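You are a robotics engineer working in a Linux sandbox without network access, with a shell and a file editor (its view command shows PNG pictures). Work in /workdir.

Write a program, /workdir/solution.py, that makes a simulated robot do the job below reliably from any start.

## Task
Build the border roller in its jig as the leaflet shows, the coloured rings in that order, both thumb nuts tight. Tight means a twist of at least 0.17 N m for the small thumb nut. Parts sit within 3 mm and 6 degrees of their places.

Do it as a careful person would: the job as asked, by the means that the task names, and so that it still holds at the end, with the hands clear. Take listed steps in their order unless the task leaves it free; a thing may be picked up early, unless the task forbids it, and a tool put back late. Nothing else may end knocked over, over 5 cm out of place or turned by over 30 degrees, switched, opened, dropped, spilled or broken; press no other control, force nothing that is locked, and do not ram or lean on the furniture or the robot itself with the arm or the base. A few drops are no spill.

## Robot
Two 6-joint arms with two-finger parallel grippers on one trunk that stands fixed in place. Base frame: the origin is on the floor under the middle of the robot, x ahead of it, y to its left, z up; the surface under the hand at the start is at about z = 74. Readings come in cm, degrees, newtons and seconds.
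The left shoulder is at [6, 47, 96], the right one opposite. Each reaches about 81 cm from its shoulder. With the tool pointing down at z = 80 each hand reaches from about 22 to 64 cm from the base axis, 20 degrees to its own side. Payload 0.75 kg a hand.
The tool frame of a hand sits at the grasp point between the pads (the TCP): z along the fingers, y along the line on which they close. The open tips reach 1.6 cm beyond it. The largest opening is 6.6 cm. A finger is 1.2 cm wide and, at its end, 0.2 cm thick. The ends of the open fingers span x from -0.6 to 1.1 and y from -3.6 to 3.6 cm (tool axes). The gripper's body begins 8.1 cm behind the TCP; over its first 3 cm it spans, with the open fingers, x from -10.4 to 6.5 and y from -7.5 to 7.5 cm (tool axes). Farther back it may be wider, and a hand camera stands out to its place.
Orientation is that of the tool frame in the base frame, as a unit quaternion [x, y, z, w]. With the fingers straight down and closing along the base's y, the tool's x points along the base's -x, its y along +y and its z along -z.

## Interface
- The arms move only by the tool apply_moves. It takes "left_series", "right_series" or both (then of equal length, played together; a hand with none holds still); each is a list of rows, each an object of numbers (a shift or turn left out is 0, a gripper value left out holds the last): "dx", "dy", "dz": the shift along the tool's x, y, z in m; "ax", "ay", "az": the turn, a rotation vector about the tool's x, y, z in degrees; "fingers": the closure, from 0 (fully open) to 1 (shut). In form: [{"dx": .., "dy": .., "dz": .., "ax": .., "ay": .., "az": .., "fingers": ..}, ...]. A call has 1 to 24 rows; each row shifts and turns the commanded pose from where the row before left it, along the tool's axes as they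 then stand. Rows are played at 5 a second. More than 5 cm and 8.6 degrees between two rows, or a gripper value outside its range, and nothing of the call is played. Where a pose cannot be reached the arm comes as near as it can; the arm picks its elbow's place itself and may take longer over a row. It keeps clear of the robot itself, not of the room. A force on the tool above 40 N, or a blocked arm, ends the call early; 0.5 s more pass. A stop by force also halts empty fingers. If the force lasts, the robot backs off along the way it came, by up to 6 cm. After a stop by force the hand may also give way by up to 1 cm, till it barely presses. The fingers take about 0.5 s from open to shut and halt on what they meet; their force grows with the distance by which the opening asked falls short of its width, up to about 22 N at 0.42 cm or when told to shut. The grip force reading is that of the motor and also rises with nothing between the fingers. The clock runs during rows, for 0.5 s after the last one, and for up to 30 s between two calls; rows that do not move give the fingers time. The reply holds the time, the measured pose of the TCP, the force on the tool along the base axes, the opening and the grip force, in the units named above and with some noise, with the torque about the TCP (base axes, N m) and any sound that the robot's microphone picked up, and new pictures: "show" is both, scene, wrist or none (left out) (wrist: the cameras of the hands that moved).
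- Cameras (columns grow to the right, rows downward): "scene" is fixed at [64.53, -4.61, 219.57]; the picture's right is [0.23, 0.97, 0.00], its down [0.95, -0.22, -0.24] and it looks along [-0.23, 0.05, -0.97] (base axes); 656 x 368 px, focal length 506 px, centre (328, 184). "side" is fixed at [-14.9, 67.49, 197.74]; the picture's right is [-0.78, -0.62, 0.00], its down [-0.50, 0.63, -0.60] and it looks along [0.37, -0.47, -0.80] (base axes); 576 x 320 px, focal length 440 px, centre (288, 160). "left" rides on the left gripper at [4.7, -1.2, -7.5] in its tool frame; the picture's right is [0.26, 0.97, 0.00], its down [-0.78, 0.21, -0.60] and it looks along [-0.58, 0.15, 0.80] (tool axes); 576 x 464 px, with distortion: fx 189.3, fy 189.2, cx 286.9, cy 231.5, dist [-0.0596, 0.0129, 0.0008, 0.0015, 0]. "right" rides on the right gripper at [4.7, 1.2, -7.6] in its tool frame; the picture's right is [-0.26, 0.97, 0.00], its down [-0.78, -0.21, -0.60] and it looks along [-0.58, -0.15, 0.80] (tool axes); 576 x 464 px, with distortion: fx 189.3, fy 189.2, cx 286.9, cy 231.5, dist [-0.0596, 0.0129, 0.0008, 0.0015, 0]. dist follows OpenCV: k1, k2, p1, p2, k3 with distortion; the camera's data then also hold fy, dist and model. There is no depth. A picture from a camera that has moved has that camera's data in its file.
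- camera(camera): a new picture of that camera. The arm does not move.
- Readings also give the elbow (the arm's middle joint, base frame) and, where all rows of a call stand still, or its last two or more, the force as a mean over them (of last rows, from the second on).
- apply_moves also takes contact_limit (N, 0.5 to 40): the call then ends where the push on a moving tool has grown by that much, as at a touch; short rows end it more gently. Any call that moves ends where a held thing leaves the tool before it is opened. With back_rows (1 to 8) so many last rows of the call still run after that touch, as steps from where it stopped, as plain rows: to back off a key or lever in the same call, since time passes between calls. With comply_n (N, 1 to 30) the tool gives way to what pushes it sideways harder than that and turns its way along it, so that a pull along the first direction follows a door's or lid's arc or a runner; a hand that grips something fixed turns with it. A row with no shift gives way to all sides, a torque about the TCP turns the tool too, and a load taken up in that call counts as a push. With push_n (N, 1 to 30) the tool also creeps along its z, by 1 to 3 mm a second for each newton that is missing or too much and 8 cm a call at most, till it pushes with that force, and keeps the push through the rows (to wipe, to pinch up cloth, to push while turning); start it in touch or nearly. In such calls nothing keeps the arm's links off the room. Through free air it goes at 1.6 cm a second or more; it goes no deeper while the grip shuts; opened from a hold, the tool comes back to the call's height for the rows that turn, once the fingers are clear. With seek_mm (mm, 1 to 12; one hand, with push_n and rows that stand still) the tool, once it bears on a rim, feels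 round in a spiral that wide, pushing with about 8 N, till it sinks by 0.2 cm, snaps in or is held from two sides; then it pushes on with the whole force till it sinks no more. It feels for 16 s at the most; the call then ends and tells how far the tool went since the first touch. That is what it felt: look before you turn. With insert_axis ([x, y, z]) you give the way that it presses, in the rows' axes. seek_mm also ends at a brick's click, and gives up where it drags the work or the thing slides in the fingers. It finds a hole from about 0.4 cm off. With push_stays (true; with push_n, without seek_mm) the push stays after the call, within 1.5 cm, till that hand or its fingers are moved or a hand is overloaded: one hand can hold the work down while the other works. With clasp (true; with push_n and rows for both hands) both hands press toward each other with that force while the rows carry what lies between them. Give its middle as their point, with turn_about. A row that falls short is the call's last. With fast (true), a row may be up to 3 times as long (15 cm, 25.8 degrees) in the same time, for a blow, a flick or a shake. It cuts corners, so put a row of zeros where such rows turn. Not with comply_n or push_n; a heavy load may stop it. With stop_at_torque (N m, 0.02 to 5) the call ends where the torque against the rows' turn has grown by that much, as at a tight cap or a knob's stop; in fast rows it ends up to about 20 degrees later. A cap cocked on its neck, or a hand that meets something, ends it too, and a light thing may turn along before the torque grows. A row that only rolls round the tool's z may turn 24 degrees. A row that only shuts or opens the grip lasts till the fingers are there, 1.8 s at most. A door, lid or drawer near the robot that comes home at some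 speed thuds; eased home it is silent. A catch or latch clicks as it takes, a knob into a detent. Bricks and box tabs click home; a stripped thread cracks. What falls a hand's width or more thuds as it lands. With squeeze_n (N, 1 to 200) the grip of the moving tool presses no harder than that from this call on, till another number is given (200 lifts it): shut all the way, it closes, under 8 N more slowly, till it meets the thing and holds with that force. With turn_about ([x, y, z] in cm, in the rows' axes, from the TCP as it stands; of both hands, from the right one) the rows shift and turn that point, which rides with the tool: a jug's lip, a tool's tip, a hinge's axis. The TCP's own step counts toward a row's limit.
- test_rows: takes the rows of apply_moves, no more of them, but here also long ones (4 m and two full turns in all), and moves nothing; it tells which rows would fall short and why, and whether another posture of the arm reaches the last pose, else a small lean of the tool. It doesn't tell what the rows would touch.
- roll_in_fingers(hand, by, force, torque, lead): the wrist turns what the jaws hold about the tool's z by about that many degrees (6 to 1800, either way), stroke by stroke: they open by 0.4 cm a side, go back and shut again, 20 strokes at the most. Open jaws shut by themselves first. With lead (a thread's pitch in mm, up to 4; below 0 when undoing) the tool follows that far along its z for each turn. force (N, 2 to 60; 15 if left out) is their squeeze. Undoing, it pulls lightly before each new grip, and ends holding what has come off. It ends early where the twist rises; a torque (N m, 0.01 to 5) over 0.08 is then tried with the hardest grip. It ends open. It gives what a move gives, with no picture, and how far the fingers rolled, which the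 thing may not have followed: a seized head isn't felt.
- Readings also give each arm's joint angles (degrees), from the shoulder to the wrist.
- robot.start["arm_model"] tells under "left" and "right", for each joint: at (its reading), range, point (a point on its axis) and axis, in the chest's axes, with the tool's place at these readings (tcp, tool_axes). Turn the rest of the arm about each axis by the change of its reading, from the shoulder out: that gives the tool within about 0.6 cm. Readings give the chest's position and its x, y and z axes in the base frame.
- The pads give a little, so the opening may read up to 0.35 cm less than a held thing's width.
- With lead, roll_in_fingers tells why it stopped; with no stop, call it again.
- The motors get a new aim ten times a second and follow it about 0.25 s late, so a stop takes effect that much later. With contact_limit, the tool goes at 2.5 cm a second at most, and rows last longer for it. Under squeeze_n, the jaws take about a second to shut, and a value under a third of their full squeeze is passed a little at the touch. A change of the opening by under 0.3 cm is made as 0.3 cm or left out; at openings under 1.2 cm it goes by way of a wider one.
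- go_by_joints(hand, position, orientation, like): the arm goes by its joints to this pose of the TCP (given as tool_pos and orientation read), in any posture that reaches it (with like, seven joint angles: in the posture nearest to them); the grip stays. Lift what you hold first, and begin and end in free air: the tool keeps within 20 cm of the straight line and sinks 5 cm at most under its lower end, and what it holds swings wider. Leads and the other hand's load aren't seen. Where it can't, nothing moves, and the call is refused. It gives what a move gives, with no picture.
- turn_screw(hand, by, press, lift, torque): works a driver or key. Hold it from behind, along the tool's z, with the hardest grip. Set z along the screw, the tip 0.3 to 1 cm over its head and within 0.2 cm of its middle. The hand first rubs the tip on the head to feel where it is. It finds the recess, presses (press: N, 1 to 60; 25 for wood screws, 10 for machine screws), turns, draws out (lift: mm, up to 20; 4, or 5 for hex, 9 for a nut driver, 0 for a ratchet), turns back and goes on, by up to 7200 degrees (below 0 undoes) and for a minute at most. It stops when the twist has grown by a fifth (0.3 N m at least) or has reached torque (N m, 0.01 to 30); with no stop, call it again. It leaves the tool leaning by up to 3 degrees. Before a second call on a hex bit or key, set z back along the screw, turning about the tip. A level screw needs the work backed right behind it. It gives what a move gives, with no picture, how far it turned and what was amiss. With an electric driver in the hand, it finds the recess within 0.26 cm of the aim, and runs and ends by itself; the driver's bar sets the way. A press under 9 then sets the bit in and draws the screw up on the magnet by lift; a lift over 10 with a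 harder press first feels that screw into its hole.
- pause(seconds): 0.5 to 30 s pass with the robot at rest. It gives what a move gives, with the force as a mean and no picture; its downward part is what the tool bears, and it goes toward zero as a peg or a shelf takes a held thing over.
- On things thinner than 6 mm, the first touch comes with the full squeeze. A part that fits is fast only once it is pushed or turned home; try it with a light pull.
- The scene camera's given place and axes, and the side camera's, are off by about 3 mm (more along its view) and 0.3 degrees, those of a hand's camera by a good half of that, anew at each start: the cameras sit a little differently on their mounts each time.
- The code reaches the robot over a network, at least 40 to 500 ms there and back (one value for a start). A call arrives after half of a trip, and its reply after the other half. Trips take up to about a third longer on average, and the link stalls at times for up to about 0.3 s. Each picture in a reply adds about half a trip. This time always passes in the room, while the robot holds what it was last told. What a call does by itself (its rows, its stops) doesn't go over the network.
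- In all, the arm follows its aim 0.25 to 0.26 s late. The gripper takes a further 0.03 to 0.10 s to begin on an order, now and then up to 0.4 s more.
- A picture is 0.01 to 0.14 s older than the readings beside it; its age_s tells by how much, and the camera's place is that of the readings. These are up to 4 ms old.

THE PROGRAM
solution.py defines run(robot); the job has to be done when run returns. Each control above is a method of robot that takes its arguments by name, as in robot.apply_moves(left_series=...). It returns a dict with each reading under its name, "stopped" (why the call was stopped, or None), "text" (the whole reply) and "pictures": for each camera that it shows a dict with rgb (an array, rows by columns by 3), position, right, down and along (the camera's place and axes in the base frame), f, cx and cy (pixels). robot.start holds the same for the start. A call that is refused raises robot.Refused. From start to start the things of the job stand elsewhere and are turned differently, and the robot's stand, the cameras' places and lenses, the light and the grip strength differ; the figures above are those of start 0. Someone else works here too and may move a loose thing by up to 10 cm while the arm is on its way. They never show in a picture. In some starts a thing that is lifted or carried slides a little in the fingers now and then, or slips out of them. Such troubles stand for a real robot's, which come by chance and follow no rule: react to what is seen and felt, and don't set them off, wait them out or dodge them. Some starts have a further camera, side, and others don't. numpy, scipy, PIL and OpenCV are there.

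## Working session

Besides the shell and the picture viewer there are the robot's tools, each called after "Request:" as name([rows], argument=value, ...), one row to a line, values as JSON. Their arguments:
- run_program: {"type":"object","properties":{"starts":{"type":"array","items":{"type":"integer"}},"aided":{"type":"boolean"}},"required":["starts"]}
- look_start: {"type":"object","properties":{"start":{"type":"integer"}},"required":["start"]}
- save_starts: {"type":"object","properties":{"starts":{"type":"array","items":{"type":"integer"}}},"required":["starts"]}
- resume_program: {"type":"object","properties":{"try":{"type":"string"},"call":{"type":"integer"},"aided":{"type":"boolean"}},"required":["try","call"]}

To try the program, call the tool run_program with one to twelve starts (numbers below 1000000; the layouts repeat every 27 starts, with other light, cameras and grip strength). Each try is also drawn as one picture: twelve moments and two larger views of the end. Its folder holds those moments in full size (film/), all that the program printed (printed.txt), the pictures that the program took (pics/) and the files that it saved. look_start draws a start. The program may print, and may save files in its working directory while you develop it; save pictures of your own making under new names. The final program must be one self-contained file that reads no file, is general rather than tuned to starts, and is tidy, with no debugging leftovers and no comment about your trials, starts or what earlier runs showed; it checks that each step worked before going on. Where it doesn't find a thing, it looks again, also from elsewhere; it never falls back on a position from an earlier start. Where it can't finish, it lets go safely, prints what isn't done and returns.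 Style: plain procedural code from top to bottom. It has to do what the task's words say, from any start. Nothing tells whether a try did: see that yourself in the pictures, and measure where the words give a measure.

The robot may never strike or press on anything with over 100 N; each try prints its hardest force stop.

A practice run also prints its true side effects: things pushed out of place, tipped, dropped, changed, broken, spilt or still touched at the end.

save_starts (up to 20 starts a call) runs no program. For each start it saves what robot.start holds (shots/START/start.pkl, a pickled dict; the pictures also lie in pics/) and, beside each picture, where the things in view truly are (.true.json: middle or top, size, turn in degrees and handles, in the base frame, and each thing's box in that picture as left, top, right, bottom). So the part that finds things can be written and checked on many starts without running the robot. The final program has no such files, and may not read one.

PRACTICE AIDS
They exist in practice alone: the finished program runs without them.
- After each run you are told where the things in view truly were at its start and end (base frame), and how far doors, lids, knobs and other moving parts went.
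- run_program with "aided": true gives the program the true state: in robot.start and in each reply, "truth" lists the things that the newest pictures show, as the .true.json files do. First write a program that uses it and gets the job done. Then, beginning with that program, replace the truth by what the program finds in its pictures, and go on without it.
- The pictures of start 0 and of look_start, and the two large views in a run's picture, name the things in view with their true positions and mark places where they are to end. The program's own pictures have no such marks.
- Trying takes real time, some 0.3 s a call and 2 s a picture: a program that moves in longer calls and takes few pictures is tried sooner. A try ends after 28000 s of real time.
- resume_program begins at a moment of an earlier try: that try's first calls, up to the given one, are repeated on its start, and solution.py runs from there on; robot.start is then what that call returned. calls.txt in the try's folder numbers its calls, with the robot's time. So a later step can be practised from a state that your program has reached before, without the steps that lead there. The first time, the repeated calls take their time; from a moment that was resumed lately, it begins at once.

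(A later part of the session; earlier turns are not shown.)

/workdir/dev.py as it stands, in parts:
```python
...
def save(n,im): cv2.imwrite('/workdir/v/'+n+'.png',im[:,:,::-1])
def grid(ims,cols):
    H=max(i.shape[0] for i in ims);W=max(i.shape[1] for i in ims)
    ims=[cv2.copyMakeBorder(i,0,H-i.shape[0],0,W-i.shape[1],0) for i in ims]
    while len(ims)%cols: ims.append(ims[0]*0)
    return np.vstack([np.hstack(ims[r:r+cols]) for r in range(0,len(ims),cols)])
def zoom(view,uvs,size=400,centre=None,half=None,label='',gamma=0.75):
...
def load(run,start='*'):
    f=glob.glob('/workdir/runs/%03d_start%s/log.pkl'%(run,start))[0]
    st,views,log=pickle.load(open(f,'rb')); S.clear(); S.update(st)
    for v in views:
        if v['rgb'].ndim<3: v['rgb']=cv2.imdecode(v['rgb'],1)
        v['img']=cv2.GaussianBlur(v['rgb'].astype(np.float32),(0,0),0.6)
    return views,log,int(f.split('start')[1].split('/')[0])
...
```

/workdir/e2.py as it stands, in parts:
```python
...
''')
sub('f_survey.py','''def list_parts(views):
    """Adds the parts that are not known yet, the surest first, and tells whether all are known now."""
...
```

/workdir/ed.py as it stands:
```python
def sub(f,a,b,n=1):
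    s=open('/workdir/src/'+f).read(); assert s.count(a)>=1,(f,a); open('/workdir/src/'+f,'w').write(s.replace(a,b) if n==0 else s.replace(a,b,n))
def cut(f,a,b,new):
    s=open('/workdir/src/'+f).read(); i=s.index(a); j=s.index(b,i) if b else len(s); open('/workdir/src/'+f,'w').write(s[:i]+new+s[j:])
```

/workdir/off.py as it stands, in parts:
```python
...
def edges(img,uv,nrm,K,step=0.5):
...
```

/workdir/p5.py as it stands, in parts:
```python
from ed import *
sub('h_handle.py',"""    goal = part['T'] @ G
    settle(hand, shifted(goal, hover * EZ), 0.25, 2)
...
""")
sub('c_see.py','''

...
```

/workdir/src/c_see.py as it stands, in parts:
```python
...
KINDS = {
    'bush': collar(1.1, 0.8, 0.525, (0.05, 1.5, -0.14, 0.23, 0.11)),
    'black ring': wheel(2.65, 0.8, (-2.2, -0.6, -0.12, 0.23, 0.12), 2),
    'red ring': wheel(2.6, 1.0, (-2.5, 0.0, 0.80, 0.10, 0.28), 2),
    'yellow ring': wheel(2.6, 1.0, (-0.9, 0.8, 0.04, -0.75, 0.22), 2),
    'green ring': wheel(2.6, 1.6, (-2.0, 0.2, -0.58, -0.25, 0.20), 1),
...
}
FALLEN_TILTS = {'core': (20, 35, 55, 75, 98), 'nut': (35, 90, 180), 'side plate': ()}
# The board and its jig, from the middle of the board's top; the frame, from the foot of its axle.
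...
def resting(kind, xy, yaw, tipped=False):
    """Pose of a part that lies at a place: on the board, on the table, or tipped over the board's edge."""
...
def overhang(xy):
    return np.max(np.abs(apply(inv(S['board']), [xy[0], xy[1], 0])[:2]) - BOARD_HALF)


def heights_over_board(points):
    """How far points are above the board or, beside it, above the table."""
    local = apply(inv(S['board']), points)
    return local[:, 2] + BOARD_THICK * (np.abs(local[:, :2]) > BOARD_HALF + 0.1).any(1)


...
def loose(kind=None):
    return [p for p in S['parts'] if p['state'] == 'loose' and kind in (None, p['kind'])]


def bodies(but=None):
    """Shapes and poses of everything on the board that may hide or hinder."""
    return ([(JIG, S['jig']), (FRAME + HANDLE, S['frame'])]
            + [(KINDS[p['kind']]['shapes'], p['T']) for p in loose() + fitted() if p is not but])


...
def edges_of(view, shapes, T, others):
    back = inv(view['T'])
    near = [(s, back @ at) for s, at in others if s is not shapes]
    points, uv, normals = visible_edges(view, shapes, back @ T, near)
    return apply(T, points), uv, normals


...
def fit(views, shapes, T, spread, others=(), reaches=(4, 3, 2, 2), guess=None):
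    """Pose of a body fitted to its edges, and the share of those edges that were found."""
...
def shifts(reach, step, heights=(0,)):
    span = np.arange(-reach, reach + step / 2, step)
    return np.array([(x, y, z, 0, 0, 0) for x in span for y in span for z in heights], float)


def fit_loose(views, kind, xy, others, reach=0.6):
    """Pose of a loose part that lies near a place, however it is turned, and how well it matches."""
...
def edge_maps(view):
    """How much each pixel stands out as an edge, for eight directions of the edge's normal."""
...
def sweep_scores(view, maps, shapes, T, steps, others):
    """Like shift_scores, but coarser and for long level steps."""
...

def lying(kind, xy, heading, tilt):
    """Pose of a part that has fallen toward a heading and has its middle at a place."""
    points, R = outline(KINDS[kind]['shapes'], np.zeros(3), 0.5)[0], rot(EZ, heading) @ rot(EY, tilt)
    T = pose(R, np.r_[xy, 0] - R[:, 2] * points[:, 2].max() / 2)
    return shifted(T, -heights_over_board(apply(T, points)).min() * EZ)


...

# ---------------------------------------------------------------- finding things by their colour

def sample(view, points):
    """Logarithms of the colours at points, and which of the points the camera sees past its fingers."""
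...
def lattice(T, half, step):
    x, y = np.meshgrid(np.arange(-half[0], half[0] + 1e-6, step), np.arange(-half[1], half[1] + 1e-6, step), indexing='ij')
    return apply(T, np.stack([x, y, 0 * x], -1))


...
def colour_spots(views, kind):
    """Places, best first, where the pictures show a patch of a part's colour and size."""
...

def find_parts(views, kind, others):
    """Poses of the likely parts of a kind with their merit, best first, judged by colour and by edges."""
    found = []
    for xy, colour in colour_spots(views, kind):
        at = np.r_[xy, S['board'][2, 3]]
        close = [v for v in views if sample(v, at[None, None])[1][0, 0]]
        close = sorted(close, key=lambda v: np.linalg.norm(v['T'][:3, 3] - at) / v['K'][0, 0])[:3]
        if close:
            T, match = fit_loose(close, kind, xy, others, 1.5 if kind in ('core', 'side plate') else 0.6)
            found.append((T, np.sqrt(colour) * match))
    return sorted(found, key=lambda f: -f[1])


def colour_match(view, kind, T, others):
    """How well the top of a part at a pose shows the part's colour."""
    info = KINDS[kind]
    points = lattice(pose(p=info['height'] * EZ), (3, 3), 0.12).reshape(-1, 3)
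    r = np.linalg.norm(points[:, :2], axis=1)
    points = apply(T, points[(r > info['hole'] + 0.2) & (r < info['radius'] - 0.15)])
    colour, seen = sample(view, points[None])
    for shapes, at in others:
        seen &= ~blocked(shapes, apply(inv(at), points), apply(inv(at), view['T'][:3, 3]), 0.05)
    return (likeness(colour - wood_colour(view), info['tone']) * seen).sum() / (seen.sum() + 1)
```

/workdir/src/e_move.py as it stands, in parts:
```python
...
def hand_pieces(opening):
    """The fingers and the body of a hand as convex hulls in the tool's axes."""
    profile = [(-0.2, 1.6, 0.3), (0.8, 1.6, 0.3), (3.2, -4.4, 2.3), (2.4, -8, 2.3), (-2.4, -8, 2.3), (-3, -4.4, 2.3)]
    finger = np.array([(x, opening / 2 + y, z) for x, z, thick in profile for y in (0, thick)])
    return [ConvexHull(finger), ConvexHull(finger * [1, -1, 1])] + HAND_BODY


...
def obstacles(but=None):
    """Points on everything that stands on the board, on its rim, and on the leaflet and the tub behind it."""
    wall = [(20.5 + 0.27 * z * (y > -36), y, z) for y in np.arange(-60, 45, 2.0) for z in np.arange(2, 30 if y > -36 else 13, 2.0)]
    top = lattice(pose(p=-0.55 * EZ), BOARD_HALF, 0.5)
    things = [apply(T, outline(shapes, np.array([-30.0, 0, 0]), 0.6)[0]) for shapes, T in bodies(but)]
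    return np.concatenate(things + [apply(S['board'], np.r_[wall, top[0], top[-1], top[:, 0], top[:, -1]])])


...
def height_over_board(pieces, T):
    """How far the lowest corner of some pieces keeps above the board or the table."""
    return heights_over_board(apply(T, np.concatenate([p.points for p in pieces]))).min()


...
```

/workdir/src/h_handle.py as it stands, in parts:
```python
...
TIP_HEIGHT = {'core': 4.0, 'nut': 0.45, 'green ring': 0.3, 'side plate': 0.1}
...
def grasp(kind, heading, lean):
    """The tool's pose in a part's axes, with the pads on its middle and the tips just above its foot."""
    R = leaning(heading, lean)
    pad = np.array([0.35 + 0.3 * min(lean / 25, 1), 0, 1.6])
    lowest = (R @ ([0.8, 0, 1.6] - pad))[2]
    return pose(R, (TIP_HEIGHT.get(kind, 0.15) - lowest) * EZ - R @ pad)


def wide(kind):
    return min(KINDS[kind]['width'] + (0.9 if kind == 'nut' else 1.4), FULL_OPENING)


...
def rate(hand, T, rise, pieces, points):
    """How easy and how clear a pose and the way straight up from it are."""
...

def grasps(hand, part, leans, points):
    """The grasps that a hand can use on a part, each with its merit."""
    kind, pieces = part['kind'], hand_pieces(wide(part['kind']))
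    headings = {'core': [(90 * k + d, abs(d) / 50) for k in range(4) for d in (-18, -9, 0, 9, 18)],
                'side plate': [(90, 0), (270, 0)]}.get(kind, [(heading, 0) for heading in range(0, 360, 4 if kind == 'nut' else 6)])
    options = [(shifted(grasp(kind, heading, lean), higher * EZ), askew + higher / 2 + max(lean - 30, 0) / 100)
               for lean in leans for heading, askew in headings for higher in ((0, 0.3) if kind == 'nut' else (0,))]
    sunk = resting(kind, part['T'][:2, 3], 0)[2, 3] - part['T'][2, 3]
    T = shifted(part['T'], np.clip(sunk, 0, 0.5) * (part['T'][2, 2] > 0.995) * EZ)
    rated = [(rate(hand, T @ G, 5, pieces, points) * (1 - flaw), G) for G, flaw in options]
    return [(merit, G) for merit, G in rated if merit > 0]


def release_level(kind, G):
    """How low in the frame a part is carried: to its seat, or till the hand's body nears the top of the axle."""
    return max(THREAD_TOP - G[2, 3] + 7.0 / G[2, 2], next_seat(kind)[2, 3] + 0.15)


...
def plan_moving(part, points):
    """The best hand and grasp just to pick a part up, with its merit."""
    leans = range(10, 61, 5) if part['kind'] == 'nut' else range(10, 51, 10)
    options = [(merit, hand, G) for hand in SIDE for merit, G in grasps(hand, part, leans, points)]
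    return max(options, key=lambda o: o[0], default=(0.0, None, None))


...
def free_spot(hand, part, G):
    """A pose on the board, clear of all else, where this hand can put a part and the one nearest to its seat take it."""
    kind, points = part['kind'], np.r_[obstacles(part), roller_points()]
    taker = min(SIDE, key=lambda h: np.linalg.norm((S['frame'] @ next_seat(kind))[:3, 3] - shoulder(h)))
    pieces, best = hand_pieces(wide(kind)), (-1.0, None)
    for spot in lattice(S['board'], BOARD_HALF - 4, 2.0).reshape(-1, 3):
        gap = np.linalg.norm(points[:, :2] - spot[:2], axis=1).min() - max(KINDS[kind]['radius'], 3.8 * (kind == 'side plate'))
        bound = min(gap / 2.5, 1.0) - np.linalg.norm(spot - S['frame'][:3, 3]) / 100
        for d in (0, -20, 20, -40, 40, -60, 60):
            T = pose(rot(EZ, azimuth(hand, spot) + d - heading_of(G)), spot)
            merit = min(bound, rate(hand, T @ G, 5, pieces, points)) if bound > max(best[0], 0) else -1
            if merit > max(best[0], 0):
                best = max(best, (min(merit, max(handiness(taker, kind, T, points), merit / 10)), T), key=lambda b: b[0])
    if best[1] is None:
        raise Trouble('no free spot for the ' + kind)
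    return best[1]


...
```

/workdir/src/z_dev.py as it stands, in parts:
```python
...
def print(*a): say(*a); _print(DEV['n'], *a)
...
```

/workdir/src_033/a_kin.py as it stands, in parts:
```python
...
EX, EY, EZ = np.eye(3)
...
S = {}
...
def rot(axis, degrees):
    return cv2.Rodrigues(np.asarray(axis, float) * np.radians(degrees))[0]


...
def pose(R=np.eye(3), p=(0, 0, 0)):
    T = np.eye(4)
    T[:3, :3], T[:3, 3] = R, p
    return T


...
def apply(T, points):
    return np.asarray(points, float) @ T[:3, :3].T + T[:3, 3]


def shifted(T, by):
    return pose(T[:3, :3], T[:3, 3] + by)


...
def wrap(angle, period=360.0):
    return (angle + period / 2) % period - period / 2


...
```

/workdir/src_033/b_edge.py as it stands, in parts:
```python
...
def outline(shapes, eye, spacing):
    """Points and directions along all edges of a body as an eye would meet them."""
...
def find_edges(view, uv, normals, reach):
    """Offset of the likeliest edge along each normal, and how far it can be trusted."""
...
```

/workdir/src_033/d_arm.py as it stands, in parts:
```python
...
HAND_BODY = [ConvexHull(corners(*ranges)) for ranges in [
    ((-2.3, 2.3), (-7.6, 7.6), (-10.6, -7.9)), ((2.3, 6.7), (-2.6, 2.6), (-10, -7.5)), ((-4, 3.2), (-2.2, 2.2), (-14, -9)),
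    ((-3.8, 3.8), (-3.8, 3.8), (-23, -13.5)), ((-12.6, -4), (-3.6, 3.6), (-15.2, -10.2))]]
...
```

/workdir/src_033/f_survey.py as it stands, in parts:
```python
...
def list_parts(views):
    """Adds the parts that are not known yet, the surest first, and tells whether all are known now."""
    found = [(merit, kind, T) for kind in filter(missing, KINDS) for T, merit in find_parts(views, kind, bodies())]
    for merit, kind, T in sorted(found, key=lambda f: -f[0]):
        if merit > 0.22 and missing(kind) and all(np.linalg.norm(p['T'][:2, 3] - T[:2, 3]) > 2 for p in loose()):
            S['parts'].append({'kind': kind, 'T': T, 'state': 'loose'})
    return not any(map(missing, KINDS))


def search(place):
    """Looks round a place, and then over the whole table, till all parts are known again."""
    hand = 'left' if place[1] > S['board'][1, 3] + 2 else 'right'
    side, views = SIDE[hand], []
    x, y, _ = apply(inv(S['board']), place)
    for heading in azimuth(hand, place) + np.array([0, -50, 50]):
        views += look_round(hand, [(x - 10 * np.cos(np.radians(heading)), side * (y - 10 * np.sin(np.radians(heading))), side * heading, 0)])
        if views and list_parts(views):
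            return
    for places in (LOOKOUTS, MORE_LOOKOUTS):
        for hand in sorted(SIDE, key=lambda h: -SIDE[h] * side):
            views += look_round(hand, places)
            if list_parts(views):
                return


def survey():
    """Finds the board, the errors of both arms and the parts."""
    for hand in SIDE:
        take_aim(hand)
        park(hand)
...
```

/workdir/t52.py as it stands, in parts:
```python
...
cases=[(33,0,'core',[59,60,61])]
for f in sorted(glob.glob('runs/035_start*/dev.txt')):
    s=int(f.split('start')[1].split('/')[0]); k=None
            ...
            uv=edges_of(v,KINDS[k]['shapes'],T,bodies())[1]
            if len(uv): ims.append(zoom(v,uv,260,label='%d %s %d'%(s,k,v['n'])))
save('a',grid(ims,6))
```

View /workdir/v/a.png

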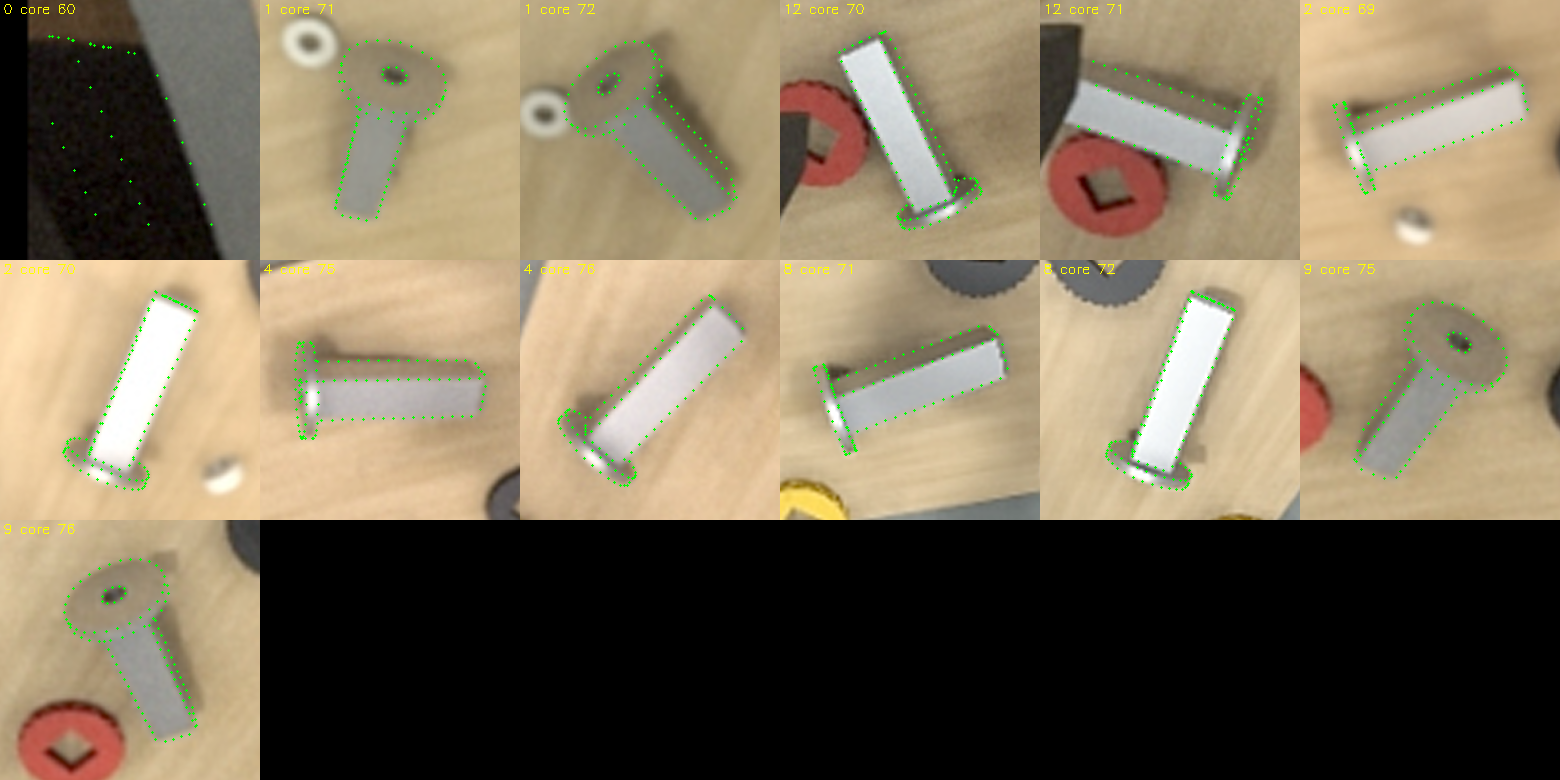

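```bash
cd /workdir; python t52.py nut bush
```

```text
35 1 bush [69.35 24.45] col 0.47 up 0.10 fallen 0.34 [69.53 26.23 75.  ] axis [ 0.14 -0.99 -0.05] y -0.0 3
35 1 bush [37.85 22.2 ] col 0.41 up 0.21 fallen 0.47 [37.47 22.44 75.82] axis [-0.42 -0.91  0.04] y -0.0 3
35 1 bush [69.35 19.7 ] col 0.28 up 0.04 fallen 0.80 [69.21 18.66 74.79] axis [0.53 0.04 0.85] y -0.04 2
   2.0 s
35 1 nut [ 41.85 -29.3 ] col 0.58 up 0.31 fallen 0.43 [ 42.   -29.4   76.06] axis [-0.91  0.42  0.02] y 0.0 3
35 1 nut [47.1 -4.8] col 0.16 up 0.40 fallen 0.31 [47.02 -4.51 75.73] axis [ 0.53 -0.36  0.77] y 0.12 2
35 1 nut [47.1  -2.05] col 0.15 up 0.39 fallen 0.59 [47.73 -0.97 76.16] axis [-0.73  0.68 -0.01] y -0.0 2
   1.8 s
35 12 nut [ 43.95 -25.35] col 0.56 up 0.32 fallen 0.42 [ 43.9  -25.13  76.09] axis [-0.25 -0.97 -0.  ] y -0.0 3
35 12 nut [46.7  -3.35] col 0.17 up 0.28 fallen 0.36 [46.87 -3.4  76.08] axis [-1.    0.06 -0.02] y -0.0 2
35 12 nut [46.7 -0.6] col 0.14 up 0.38 fallen 0.68 [47.2   0.23 76.11] axis [-0.77  0.64 -0.  ] y 0.0 2
   1.8 s
35 2 bush [64.8  29.55] col 0.49 up 0.10 fallen 0.45 [64.86 30.22 75.07] axis [ 0.18 -0.98  0.01] y 0.0 2
35 2 bush [44.8 30.8] col 0.38 up 0.20 fallen 0.25 [44.13 31.26 76.09] axis [ 0.82 -0.57 -0.04] y 0.0 3
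35 2 bush [66.3  10.55] col 0.30 up 0.05 fallen 0.34 [66.43 11.45 75.11] axis [ 0.48  0.87 -0.09] y 0.0 2
   1.7 s
35 2 nut [31.8 15.8] col 0.52 up 0.34 fallen 0.40 [31.69 15.51 75.89] axis [0.12 0.54 0.83] y 0.02 3
   1.0 s
35 4 bush [26.15  9.25] col 0.58 up 0.15 fallen 0.42 [26.98 10.48 75.21] axis [-1.    0.02 -0.06] y -0.0 2
35 4 bush [38.9  -0.25] col 0.36 up 0.17 fallen 0.44 [38.55 -0.8  75.93] axis [ 0.99 -0.09 -0.13] y -0.0 3
35 4 bush [76.4  5. ] col 0.32 up 0.09 fallen 0.32 [76.28  5.72 75.21] axis [ 0.14 -0.99 -0.02] y -0.0 3
   1.9 s
35 4 nut [40.15 -2.25] col 0.54 up 0.35 fallen 0.37 [40.41 -2.24 76.01] axis [-0.87  0.48 -0.07] y 0.01 3
   1.0 s
35 8 bush [ 36.45 -27.3 ] col 0.35 up 0.24 fallen 0.53 [ 35.95 -27.46  75.91] axis [ 0.35 -0.93 -0.1 ] y -0.01 3
35 8 bush [ 69.2 -27.3] col 0.31 up 0.07 fallen 0.52 [ 69.5  -28.82  74.95] axis [-0.12 -0.99  0.  ] y 0.0 2
   1.3 s
35 9 bush [ 67.86 -10.89] col 0.44 up 0.13 fallen 0.44 [ 67.95 -11.83  75.08] axis [-0.1  -0.99 -0.01] y 0.0 2
35 9 bush [36.12 -9.36] col 0.39 up 0.16 fallen 0.41 [35.92 -9.8  75.87] axis [-0.02  0.99 -0.12] y 0.01 3
35 9 bush [68.13 -8.14] col 0.28 up 0.07 fallen 0.34 [67.44 -6.55 75.18] axis [ 0.44 -0.    0.9 ] y 0.14 3
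   1.9 s
35 9 nut [37.19 -0.87] col 0.49 up 0.39 fallen 0.42 [37.21 -0.96 75.96] axis [-0.2   0.53  0.82] y 0.07 3
   1.0 s
```

View /workdir/v/a.png

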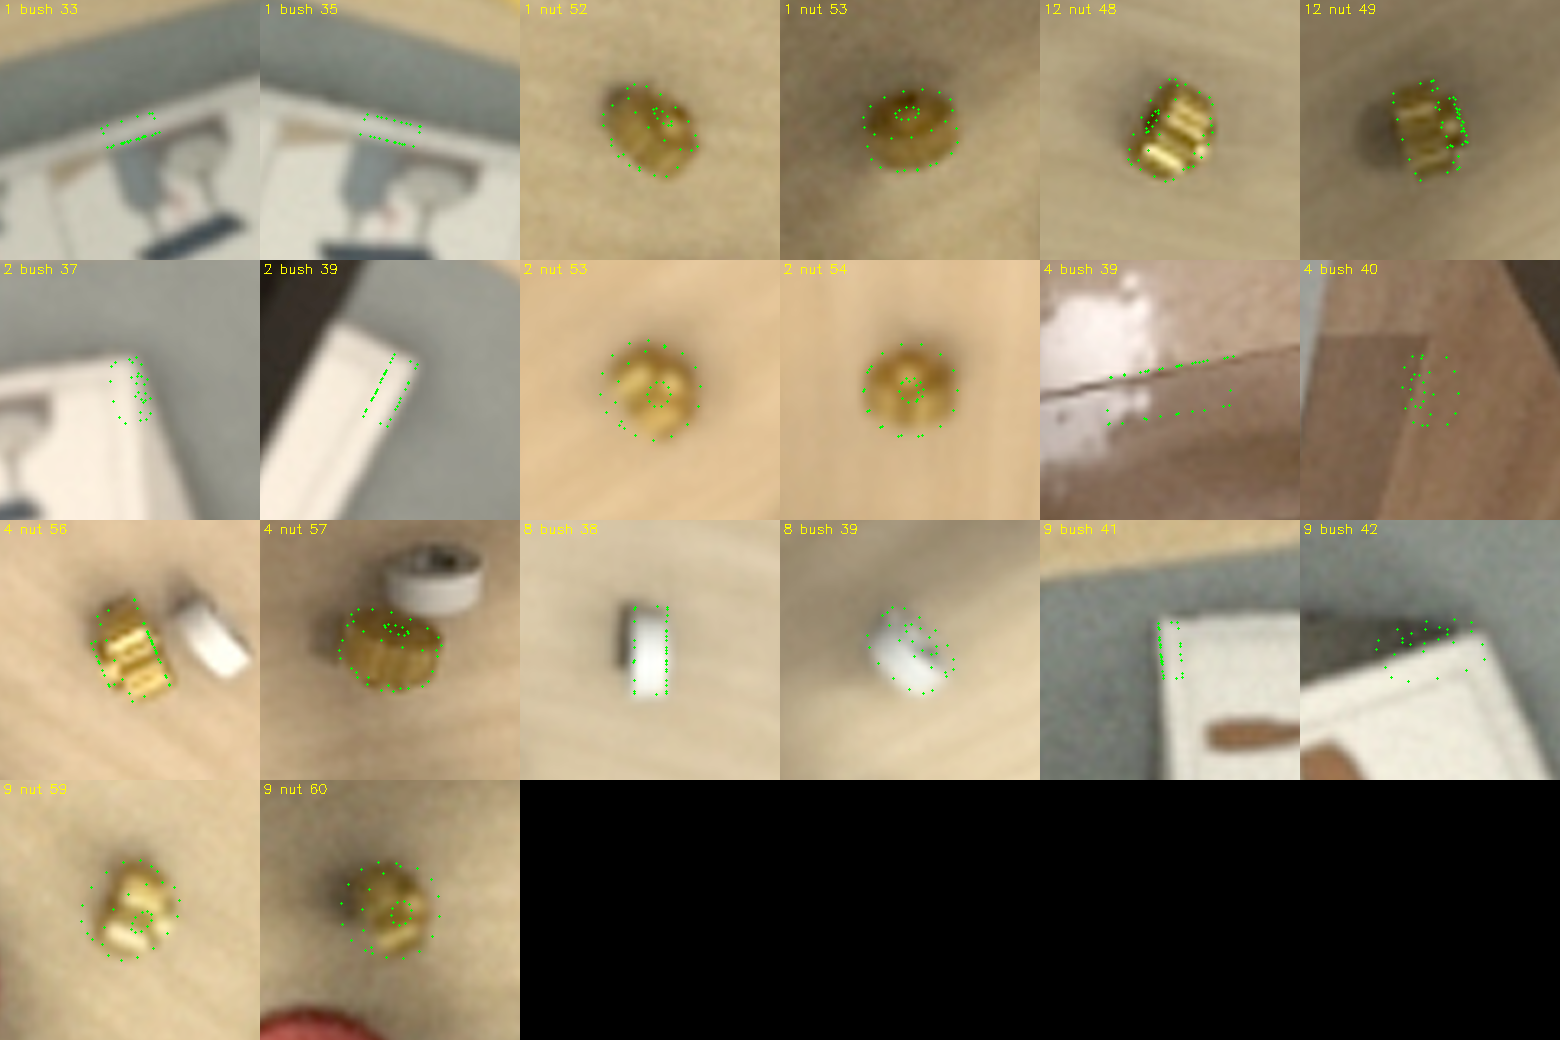

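```bash
cd /workdir; cat > p6.py <<'E'
from ed import *
cut('c_see.py','def lying(','# ---------------------------------------------------------------- finding things by','''def middle_of(kind, T):
    return apply(T, max(shape['centre'][2] + shape['half'][2] for shape in KINDS[kind]['shapes']) / 2 * EZ)


def fallen(part):
    return part['T'][2, 2] < 0.6


def lying(kind, xy, heading, tilt):
    """Pose of a part that has fallen toward a heading and has its middle at a place."""
    T = pose(rot(EZ, heading) @ rot(EY, tilt))
    T = shifted(T, np.r_[xy, 0] - middle_of(kind, T))
    return shifted(T, -heights_over_board(apply(T, outline(KINDS[kind]['shapes'], np.zeros(3), 0.5)[0])).min() * EZ)


def weakest_match(views, shapes, T, others):
    """The share of a body's edges that is found at a pose, among those that run in the worst direction for it."""
    found, total = np.zeros(6), np.zeros(6)
    for view in views:
        _, uv, normals = edges_of(view, shapes, T, others)
        if len(uv) > 3:
            offset, weight = find_edges(view, uv, normals, 2)
            main = np.arctan2(*np.linalg.eigh(normals.T @ normals)[1][::-1, 1])
            facing = np.cos(np.arctan2(normals[:, 1], normals[:, 0]) - main - np.arange(6)[:, None] * np.pi / 6) ** 4
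            found, total = found + facing @ (weight * np.exp(-0.5 * (offset / 0.8) ** 2)), total + facing.sum(1)
    return (found / (total + 4)).min()


def fit_fallen(views, kind, xy, others, known=()):
    """Pose of a part that lies on its side or leans on something near a place, and how well it matches."""
    shapes, long, maps, found = KINDS[kind]['shapes'], kind == 'core', [edge_maps(view) for view in views], []
    steps = shifts(3.6, 0.2) if long else shifts(1.2, 0.1)
    for T in [*known] + [lying(kind, xy, heading, tilt) for tilt in FALLEN_TILTS.get(kind, (25, 90)) for heading in range(0, 360, 10)]:
        total, count = map(sum, zip(*[sweep_scores(view, m, shapes, T, steps, others) for view, m in zip(views, maps)]))
        found.append((total.max() / (count + 20), shifted(T, steps[np.argmax(total), :3])))
    starts = [*known] + [T for _, T in sorted(found, key=lambda f: -f[0])[:10]]
    fits = [fit(views, shapes, T, (0.5, 0.5, 0.2, 6, 6, 8), others) for T in starts]
    return max(((T, min(match, 1.3 * weakest_match(views, shapes, T, others))) for T, match in fits), key=lambda f: f[1])


''')
sub('c_see.py',"{'core': (20, 35, 55, 75, 98), 'nut': (35, 90, 180), 'side plate': ()}","{'core': (20, 35, 55, 75, 98), 'nut': (90,), 'bush': (90,)}")
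cut('c_see.py','def find_parts(','def colour_match','''def closest_views(views, xy):
    at = np.r_[xy, S['board'][2, 3]]
    return sorted((v for v in views if sample(v, at[None, None])[1][0, 0]), key=lambda v: np.linalg.norm(v['T'][:3, 3] - at))[:3]


def find_parts(views, kind, others):
    """Poses of the likely parts of a kind with their merit, judged by colour and by edges."""
    found = []
    for xy, colour in colour_spots(views, kind):
        if closest_views(views, xy):
            T, match = fit_loose(closest_views(views, xy), kind, xy, others, 1.5 if kind in ('core', 'side plate') else 0.6)
            found.append((T, np.sqrt(colour) * match))
    return found


def find_fallen(views, kind, place):
    """The likeliest pose of a part that has fallen over on the board or close to it, with its merit."""
    spots = [xy for xy, colour in colour_spots(views, kind) if colour > 0.25]
    spots += list(lattice(pose(p=place), (7, 7), 7).reshape(-1, 3)[:, :2]) * (kind == 'core')
    fits = [fit_fallen(closest_views(views, xy), kind, xy, bodies()) for xy in spots if overhang(xy) < 7 and closest_views(views, xy)]
    return max((f for f in fits if overhang(f[0][:2, 3]) < 4), key=lambda f: f[1], default=(None, 0.0))


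''')
E
python p6.py; cat > t53.py <<'E'
from dev import *
import re
cases=[(33,0,'core',list(range(59,91)),None)]
for f in sorted(glob.glob('runs/035_start*/dev.txt')):
    s=int(f.split('start')[1].split('/')[0]); k=None
    for l in open(f):
        w=l.split()
        if w[2]=='toppled': k=w[3]
        if w[2]=='views': cases.append((35,s,k,eval(l[l.index('['):]),None))
ims=[]
ff=fit_fallen
def fit_fallen(views,kind,xy,others,known=()):
    r=ff(views,kind,xy,others,known); OUT.append('%.2f'%r[1]); return r
for run,s,k,ns,_ in cases:
    if k not in sys.argv[1:]: continue
    V,log,_=load(run,s); vs=[v for v in V if v['n'] in ns]; S.clear(); S.update(vs[0]['S'])
    t=time.time(); OUT=[]
    place=S['missed'] if S['missed'] is not None else np.array([55.,15,80])
    T,m=find_fallen(vs,k,place)
    print(run,s,k,'%.2f'%m,T is not None and (middle_of(k,T),T[:3,2]),' '.join(OUT),'%.1f s'%(time.time()-t))
    if T is not None:
        for v in closest_views(vs,T[:2,3])[:2]:
            uv=edges_of(v,KINDS[k]['shapes'],T,bodies())[1]
            if len(uv): ims.append(zoom(v,uv,260,label='%d %s %d'%(s,k,v['n'])))
save('a',grid(ims,6))
E
python t53.py core nut bush
```

```text
33 0 core 0.42 (array([62.21, 14.68, 78.34]), array([ 0.7 , -0.09,  0.71]))  46.7 s
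35 1 bush 0.47 (array([37.46, 22.45, 75.85]), array([-0.42, -0.91,  0.03]))  3.3 s
35 1 nut 0.44 (array([ 42.  , -29.38,  76.06]), array([-0.92,  0.39,  0.02]))  1.5 s
35 1 core 0.58 (array([42.19, 21.82, 76.46]), array([ 0.79, -0.58, -0.17]))  43.0 s
35 12 nut 0.44 (array([ 43.92, -25.28,  76.1 ]), array([-0.4 , -0.92,  0.06]))  1.5 s
35 12 core 0.48 (array([47.31, 19.2 , 76.57]), array([-0.98, -0.12, -0.15]))  47.1 s
35 2 bush 0.40 (array([52.82,  7.62, 75.96]), array([ 0.78, -0.63, -0.02]))  1.5 s
35 2 nut 0.45 (array([31.74, 15.6 , 76.19]), array([-0.01,  1.  ,  0.01]))  4.6 s
35 2 core 0.58 (array([38.2 , 33.7 , 76.48]), array([-0.02,  0.98, -0.18]))  37.5 s
35 4 bush 0.46 (array([38.56, -0.78, 75.92]), array([ 0.99, -0.07, -0.12]))  1.7 s
35 4 nut 0.39 (array([40.42, -2.23, 76.01]), array([-0.88,  0.46, -0.07]))  3.3 s
35 4 core 0.53 (array([41.84, 30.85, 76.43]), array([ 0.34,  0.93, -0.13]))  45.5 s
35 8 bush 0.54 (array([ 35.95, -27.46,  75.92]), array([ 0.35, -0.93, -0.09]))  1.5 s
35 8 core 0.66 (array([53.2 , 28.19, 76.44]), array([-0.1 ,  0.98, -0.18]))  42.8 s
35 9 bush 0.46 (array([35.92, -9.69, 75.83]), array([-0.06,  1.  , -0.03]))  2.7 s
35 9 nut 0.37 (array([37.2 , -0.7 , 76.06]), array([ 0.07, -1.  ,  0.06]))  2.8 s
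35 9 core 0.52 (array([45.68, 28.34, 76.52]), array([ 0.74, -0.66, -0.16]))  41.7 s
```

View /workdir/v/a.png

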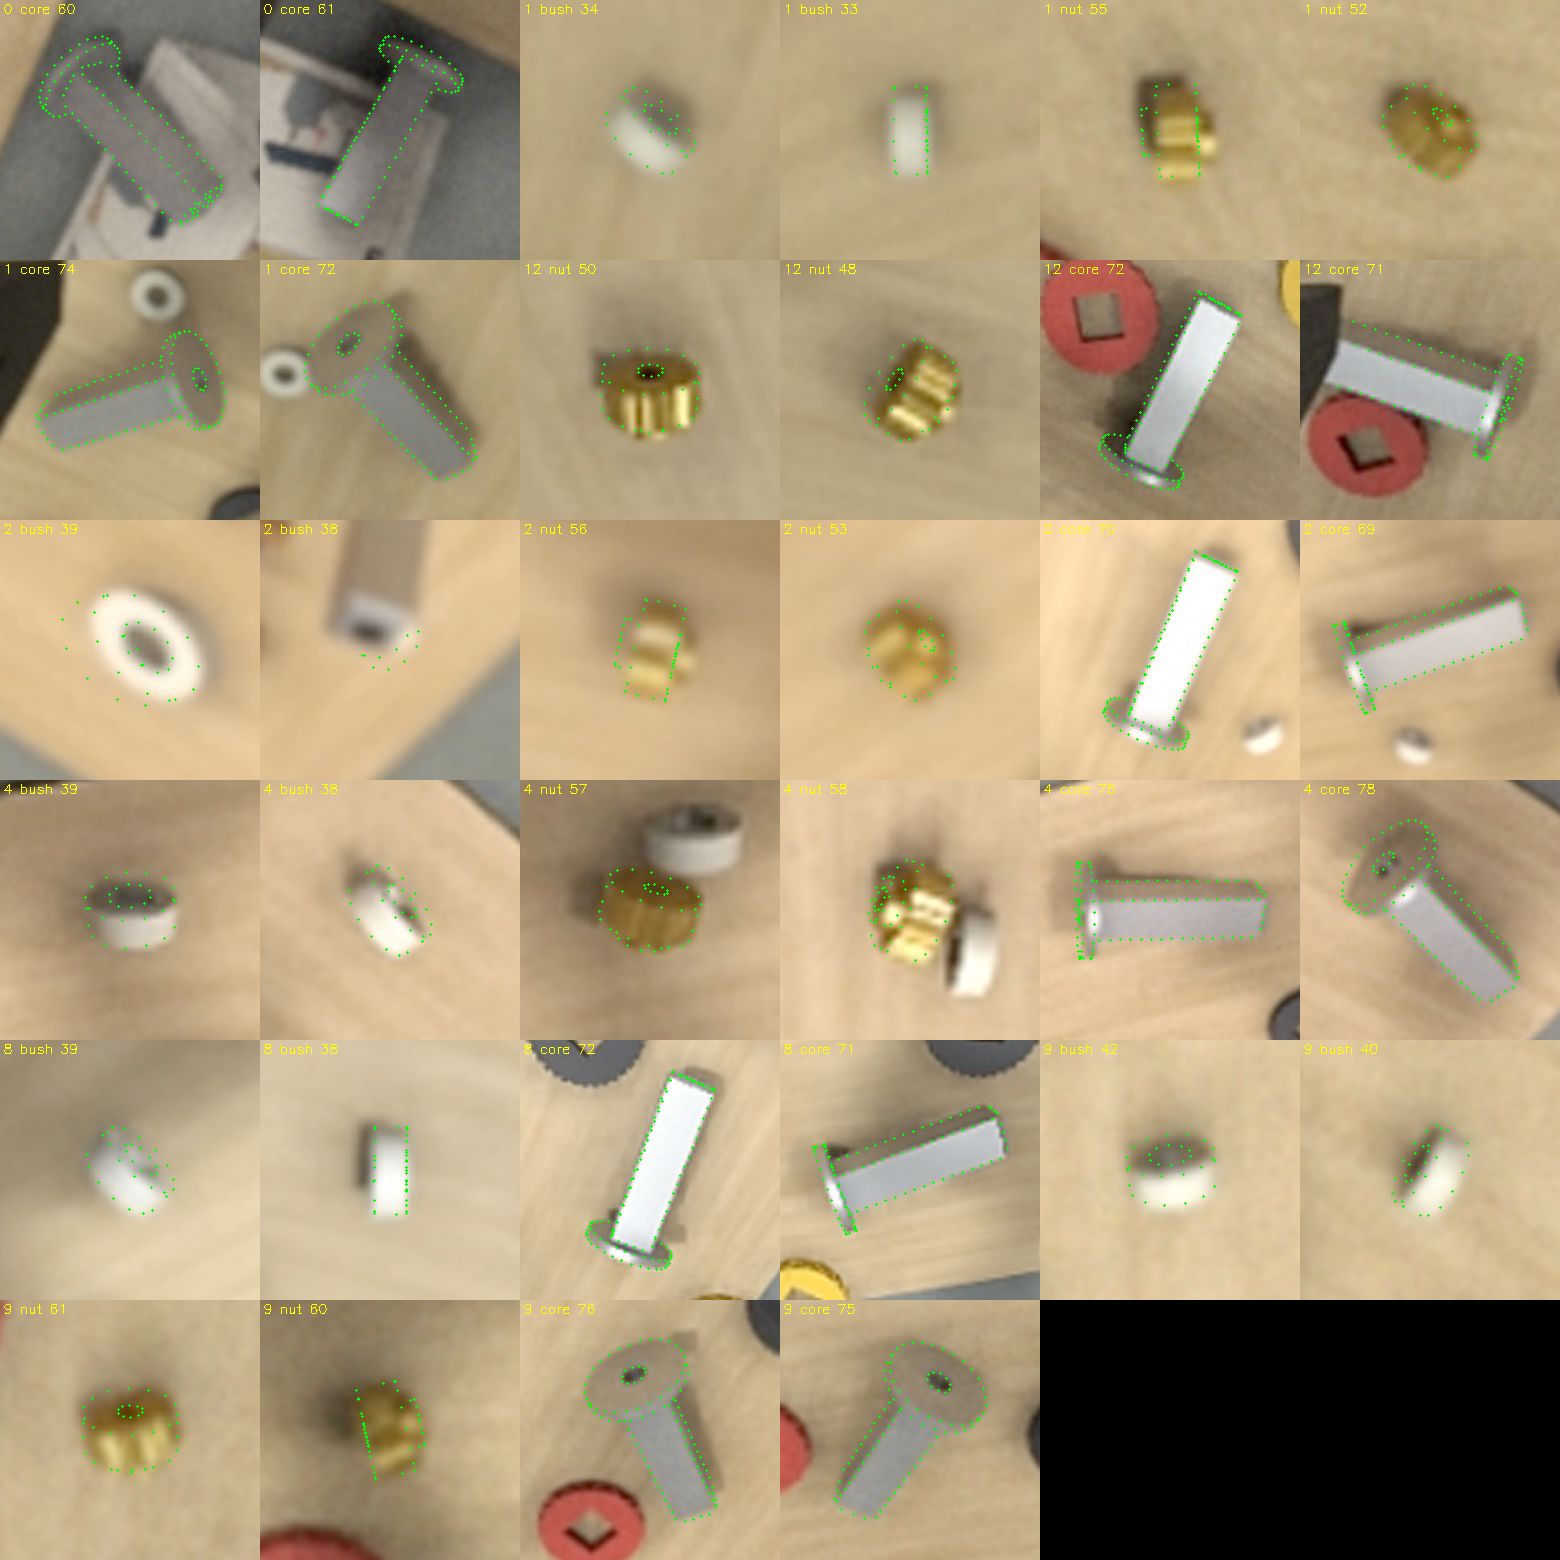

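```bash
cd /workdir; cat > p7.py <<'E'
from ed import *
cut('c_see.py','def weakest_match(','def fit_fallen(','''def weakest_match(view, shapes, T, others):
    """The share of a body's edges that is found at a pose, among those that run in the worst direction for it."""
    _, uv, normals = edges_of(view, shapes, T, others)
    if len(uv) < 4:
        return 0.0
    offset, weight = find_edges(view, uv, normals, 2)
    facing = np.cos(np.arctan2(normals[:, 1], normals[:, 0]) - np.arange(6)[:, None] * np.pi / 6) ** 4
    return (facing @ (weight * np.exp(-0.5 * (offset / 0.8) ** 2)) / (facing.sum(1) + 2)).min()


''')
sub('c_see.py','''    return max(((T, min(match, 1.3 * weakest_match(views, shapes, T, others))) for T, match in fits), key=lambda f: f[1])
''','''    return max(((T, min(match, 1.6 * np.mean([weakest_match(view, shapes, T, others) for view in views]))) for T, match in fits),
               key=lambda f: f[1])
''')
sub('c_see.py','''    return max((f for f in fits if overhang(f[0][:2, 3]) < 4), key=lambda f: f[1], default=(None, 0.0))
''','''    return max((f for f in fits if overhang(f[0][:2, 3]) < 4 and unclaimed(f[0])), key=lambda f: f[1], default=(None, 0.0))
''')
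sub('c_see.py','''def bodies(but=None):''','''def unclaimed(T):
    return all(np.linalg.norm(p['T'][:2, 3] - T[:2, 3]) > 2 for p in loose())


def bodies(but=None):''')
sub('f_survey.py',"all(np.linalg.norm(p['T'][:2, 3] - T[:2, 3]) > 2 for p in loose())","unclaimed(T)")
sub('f_survey.py','''"""Looks round a place, and then over the whole table, till all parts are known again."""''','''"""Looks round a place, then over the whole table and at last for parts that have fallen over, till all are known again."""''')
sub('f_survey.py','''            if list_parts(views):
                return

''','''            if list_parts(views):
                return
    for kind in filter(missing, KINDS):
        T, match = find_fallen(views, kind, place)
        if match > 0.33:
            S['parts'].append({'kind': kind, 'T': T, 'state': 'loose'})

''')
cut('h_handle.py','''    pad = np.array([0.35''','''def wide(''','''    pad = np.array([0.3 + np.clip(0.05 + 0.012 * lean, -0.35, 0.35), 0, 1.6])
    lowest = min((R @ ([x, 0, 1.6] - pad))[2] for x in (-0.2, 0.8))
    return pose(R, (TIP_HEIGHT.get(kind, 0.15) - lowest) * EZ - R @ pad)


''')
cut('h_handle.py','def grasps(','def release_level(','''def top_grasps(kind, leans):
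    """Grasps on a part that stands on its foot, each with its flaw."""
    headings = {'core': [(90 * k + d, abs(d) / 50) for k in range(4) for d in (-18, -9, 0, 9, 18)],
                'side plate': [(90, 0), (270, 0)]}.get(kind, [(heading, 0) for heading in range(0, 360, 4 if kind == 'nut' else 6)])
    return [(shifted(grasp(kind, heading, lean), higher * EZ), askew + higher / 2 + max(lean - 30, 0) / 100)
            for lean in leans for heading, askew in headings for higher in ((0, 0.3) if kind == 'nut' else (0,))]


def side_grasps(part):
    """Grasps on a fallen part with which it can be stood on its foot again, each with its flaw."""
    kind, down = part['kind'], np.degrees(np.arctan2(-part['T'][2, 1], -part['T'][2, 0]))
    down -= wrap(down, 90) * (kind == 'core')
    options = [(shifted(grasp(kind, down + 180 * (lean < 0), lean), 0.45 * rot(EZ, down) @ EX), abs(abs(lean) - 45) / 60)
               for lean in [*range(-54, -25, 3), *range(30, 73, 3)]]
    return [(G, flaw) for G, flaw in options if height_over_board(HAND_BODY, S['board'] @ G) > 0.5]


def grasps(hand, part, leans, points):
    """The grasps that a hand can use on a part, each with its merit."""
    kind, pieces = part['kind'], hand_pieces(wide(part['kind']))
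    sunk = resting(kind, part['T'][:2, 3], 0)[2, 3] - part['T'][2, 3]
    T = shifted(part['T'], np.clip(sunk, 0, 0.5) * (part['T'][2, 2] > 0.995) * EZ)
    rated = [(rate(hand, T @ G, 5, pieces, points) * (1 - flaw), G) for G, flaw in (side_grasps(part) if fallen(part) else top_grasps(kind, leans))]
    return [(merit, G) for merit, G in rated if merit > 0]


''')
sub('h_handle.py','''        for d in (0, -20, 20, -40, 40, -60, 60):''','''        for d in sorted(range(-160, 161, 20) if fallen(part) else range(-60, 61, 20), key=abs):''')
E
python p7.py; cat > t54.py <<'E'
from dev import *
V,log,_=load(35,4); base=V[-1]['S']; rng=np.random.default_rng(1)
for kind in sys.argv[1:]:
    ok=0; n=0; res=[]
    for k in range(24):
        S.clear(); S.update(pickle.loads(pickle.dumps(base)))
        while True:
            xy=apply(S['board'],[rng.uniform(-15,15),rng.uniform(-25,30),0])[:2]; hd=rng.uniform(0,360)
            T=lying(kind,xy,hd,98 if kind=='core' else 90)
            pts=apply(T,outline(KINDS[kind]['shapes'],np.zeros(3),0.5)[0]); ob=obstacles()
            if np.linalg.norm(pts[:,None,:2]-ob[None,::3,:2],axis=2).min()>0.5: break
        part={'kind':kind,'T':T,'state':'loose'}; S['parts'].append(part)
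        t=time.time(); merit,hand,G=plan_moving(part,obstacles(part)); txt='none'
        if hand:
            txt='%.2f %s local lean %.0f %s'%(merit,hand,np.degrees(np.arccos(-G[2,2])),'pos' if G[2,0]<0 else 'neg')
            try:
                spot=free_spot(hand,part,G); ok+=1; txt+=' spot %s rate %.2f'%(spot[:2,3],rate(hand,spot@G,5,hand_pieces(wide(kind)),obstacles(part)))
            except Trouble: txt+=' NO SPOT'
        print(kind,xy,'%.0f'%hd,txt,'%.1fs'%(time.time()-t))
    print(kind,ok,'of 24')
E
python t54.py core nut
```

```text
core [51.75 26.28] 52 0.76 left local lean 54 pos spot [45.4 -3. ] rate 0.82 1.2s
core [ 42.5  -11.57] 270 0.63 right local lean 60 pos spot [43.4 11. ] rate 0.81 0.9s
core [44.81  0.69] 353 none 0.0s
core [59.7   7.72] 330 none 0.0s
core [ 60.01 -15.46] 289 none 0.0s
core [ 44.62 -25.61] 232 0.27 right local lean 66 pos spot [41.4 -5. ] rate 0.80 0.8s
core [58.   19.96] 101 0.73 left local lean 48 neg spot [43.4  7. ] rate 0.88 0.8s
core [42.86  9.16] 290 none 0.0s
core [61.2 22.7] 238 0.16 left local lean 72 pos spot [55.4 25. ] rate 0.76 1.4s
core [43.77 16.27] 76 0.74 left local lean 54 pos spot [45.4 -3. ] rate 0.82 1.2s
core [39.58  8.82] 137 none 0.0s
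core [58.16  9.96] 155 0.21 left local lean 60 pos spot [45.4 -3. ] rate 0.81 1.2s
core [62.42  8.77] 292 none 0.0s
core [46.65  3.9 ] 71 0.77 left local lean 48 neg spot [43.4  7. ] rate 0.88 0.8s
core [54.   20.18] 262 none 0.0s
core [59.18  6.83] 330 none 0.0s
core [42.03 -4.41] 83 0.73 left local lean 51 neg spot [43.4  7. ] rate 0.87 0.8s
core [45.67 -4.24] 339 none 0.0s
core [42.44 28.35] 273 0.79 left local lean 54 pos spot [45.4 -3. ] rate 0.82 1.2s
core [47.19  9.28] 137 none 0.0s
core [47.84  1.71] 6 none 0.0s
core [51.21 27.44] 103 0.70 left local lean 54 pos spot [45.4 -3. ] rate 0.82 1.2s
core [54.57 18.33] 227 0.81 left local lean 45 neg spot [43.4  7. ] rate 0.88 0.8s
core [47.28 15.84] 10 0.41 left local lean 72 pos spot [55.4 25. ] rate 0.76 1.4s
core 13 of 24
nut [49.8  -5.55] 172 0.39 right local lean 54 pos spot [43.4  9. ] rate 0.82 1.2s
nut [ 40.23 -13.76] 202 none 0.0s
nut [48.03 17.54] 218 0.84 left local lean 48 pos spot [41.4 -5. ] rate 0.83 1.6s
nut [62.24 14.28] 217 none 0.0s
nut [45.03 17.05] 90 0.79 left local lean 48 pos spot [41.4 -5. ] rate 0.83 1.6s
nut [38.66 26.96] 194 none 0.0s
nut [59.62  3.11] 220 none 0.0s
nut [41.03  2.07] 52 0.82 left local lean 48 pos spot [41.4 -5. ] rate 0.83 1.5s
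nut [ 57.92 -10.8 ] 48 none 0.0s
nut [61.75 25.63] 8 none 0.0s
nut [39.94 -6.19] 34 none 0.0s
nut [ 45.05 -20.63] 267 0.75 right local lean 51 pos spot [43.4  9. ] rate 0.83 1.2s
nut [ 47.97 -24.91] 29 none 0.0s
nut [42.89 -3.19] 167 0.87 right local lean 45 pos spot [43.4  9. ] rate 0.88 1.1s
nut [62.94 -8.58] 8 none 0.0s
nut [65.3  15.44] 122 0.00 left local lean 54 pos spot [45.4 -1. ] rate 0.81 1.5s
nut [40.37 -4.73] 122 none 0.0s
nut [62.63 -2.97] 30 none 0.0s
nut [64.2   8.23] 42 none 0.0s
nut [39.8  -0.37] 33 none 0.0s
nut [55.35  7.9 ] 12 none 0.0s
nut [60.62 17.27] 330 none 0.0s
nut [56.51 12.11] 59 none 0.0s
nut [ 37.12 -22.39] 347 none 0.0s
nut 7 of 24
```

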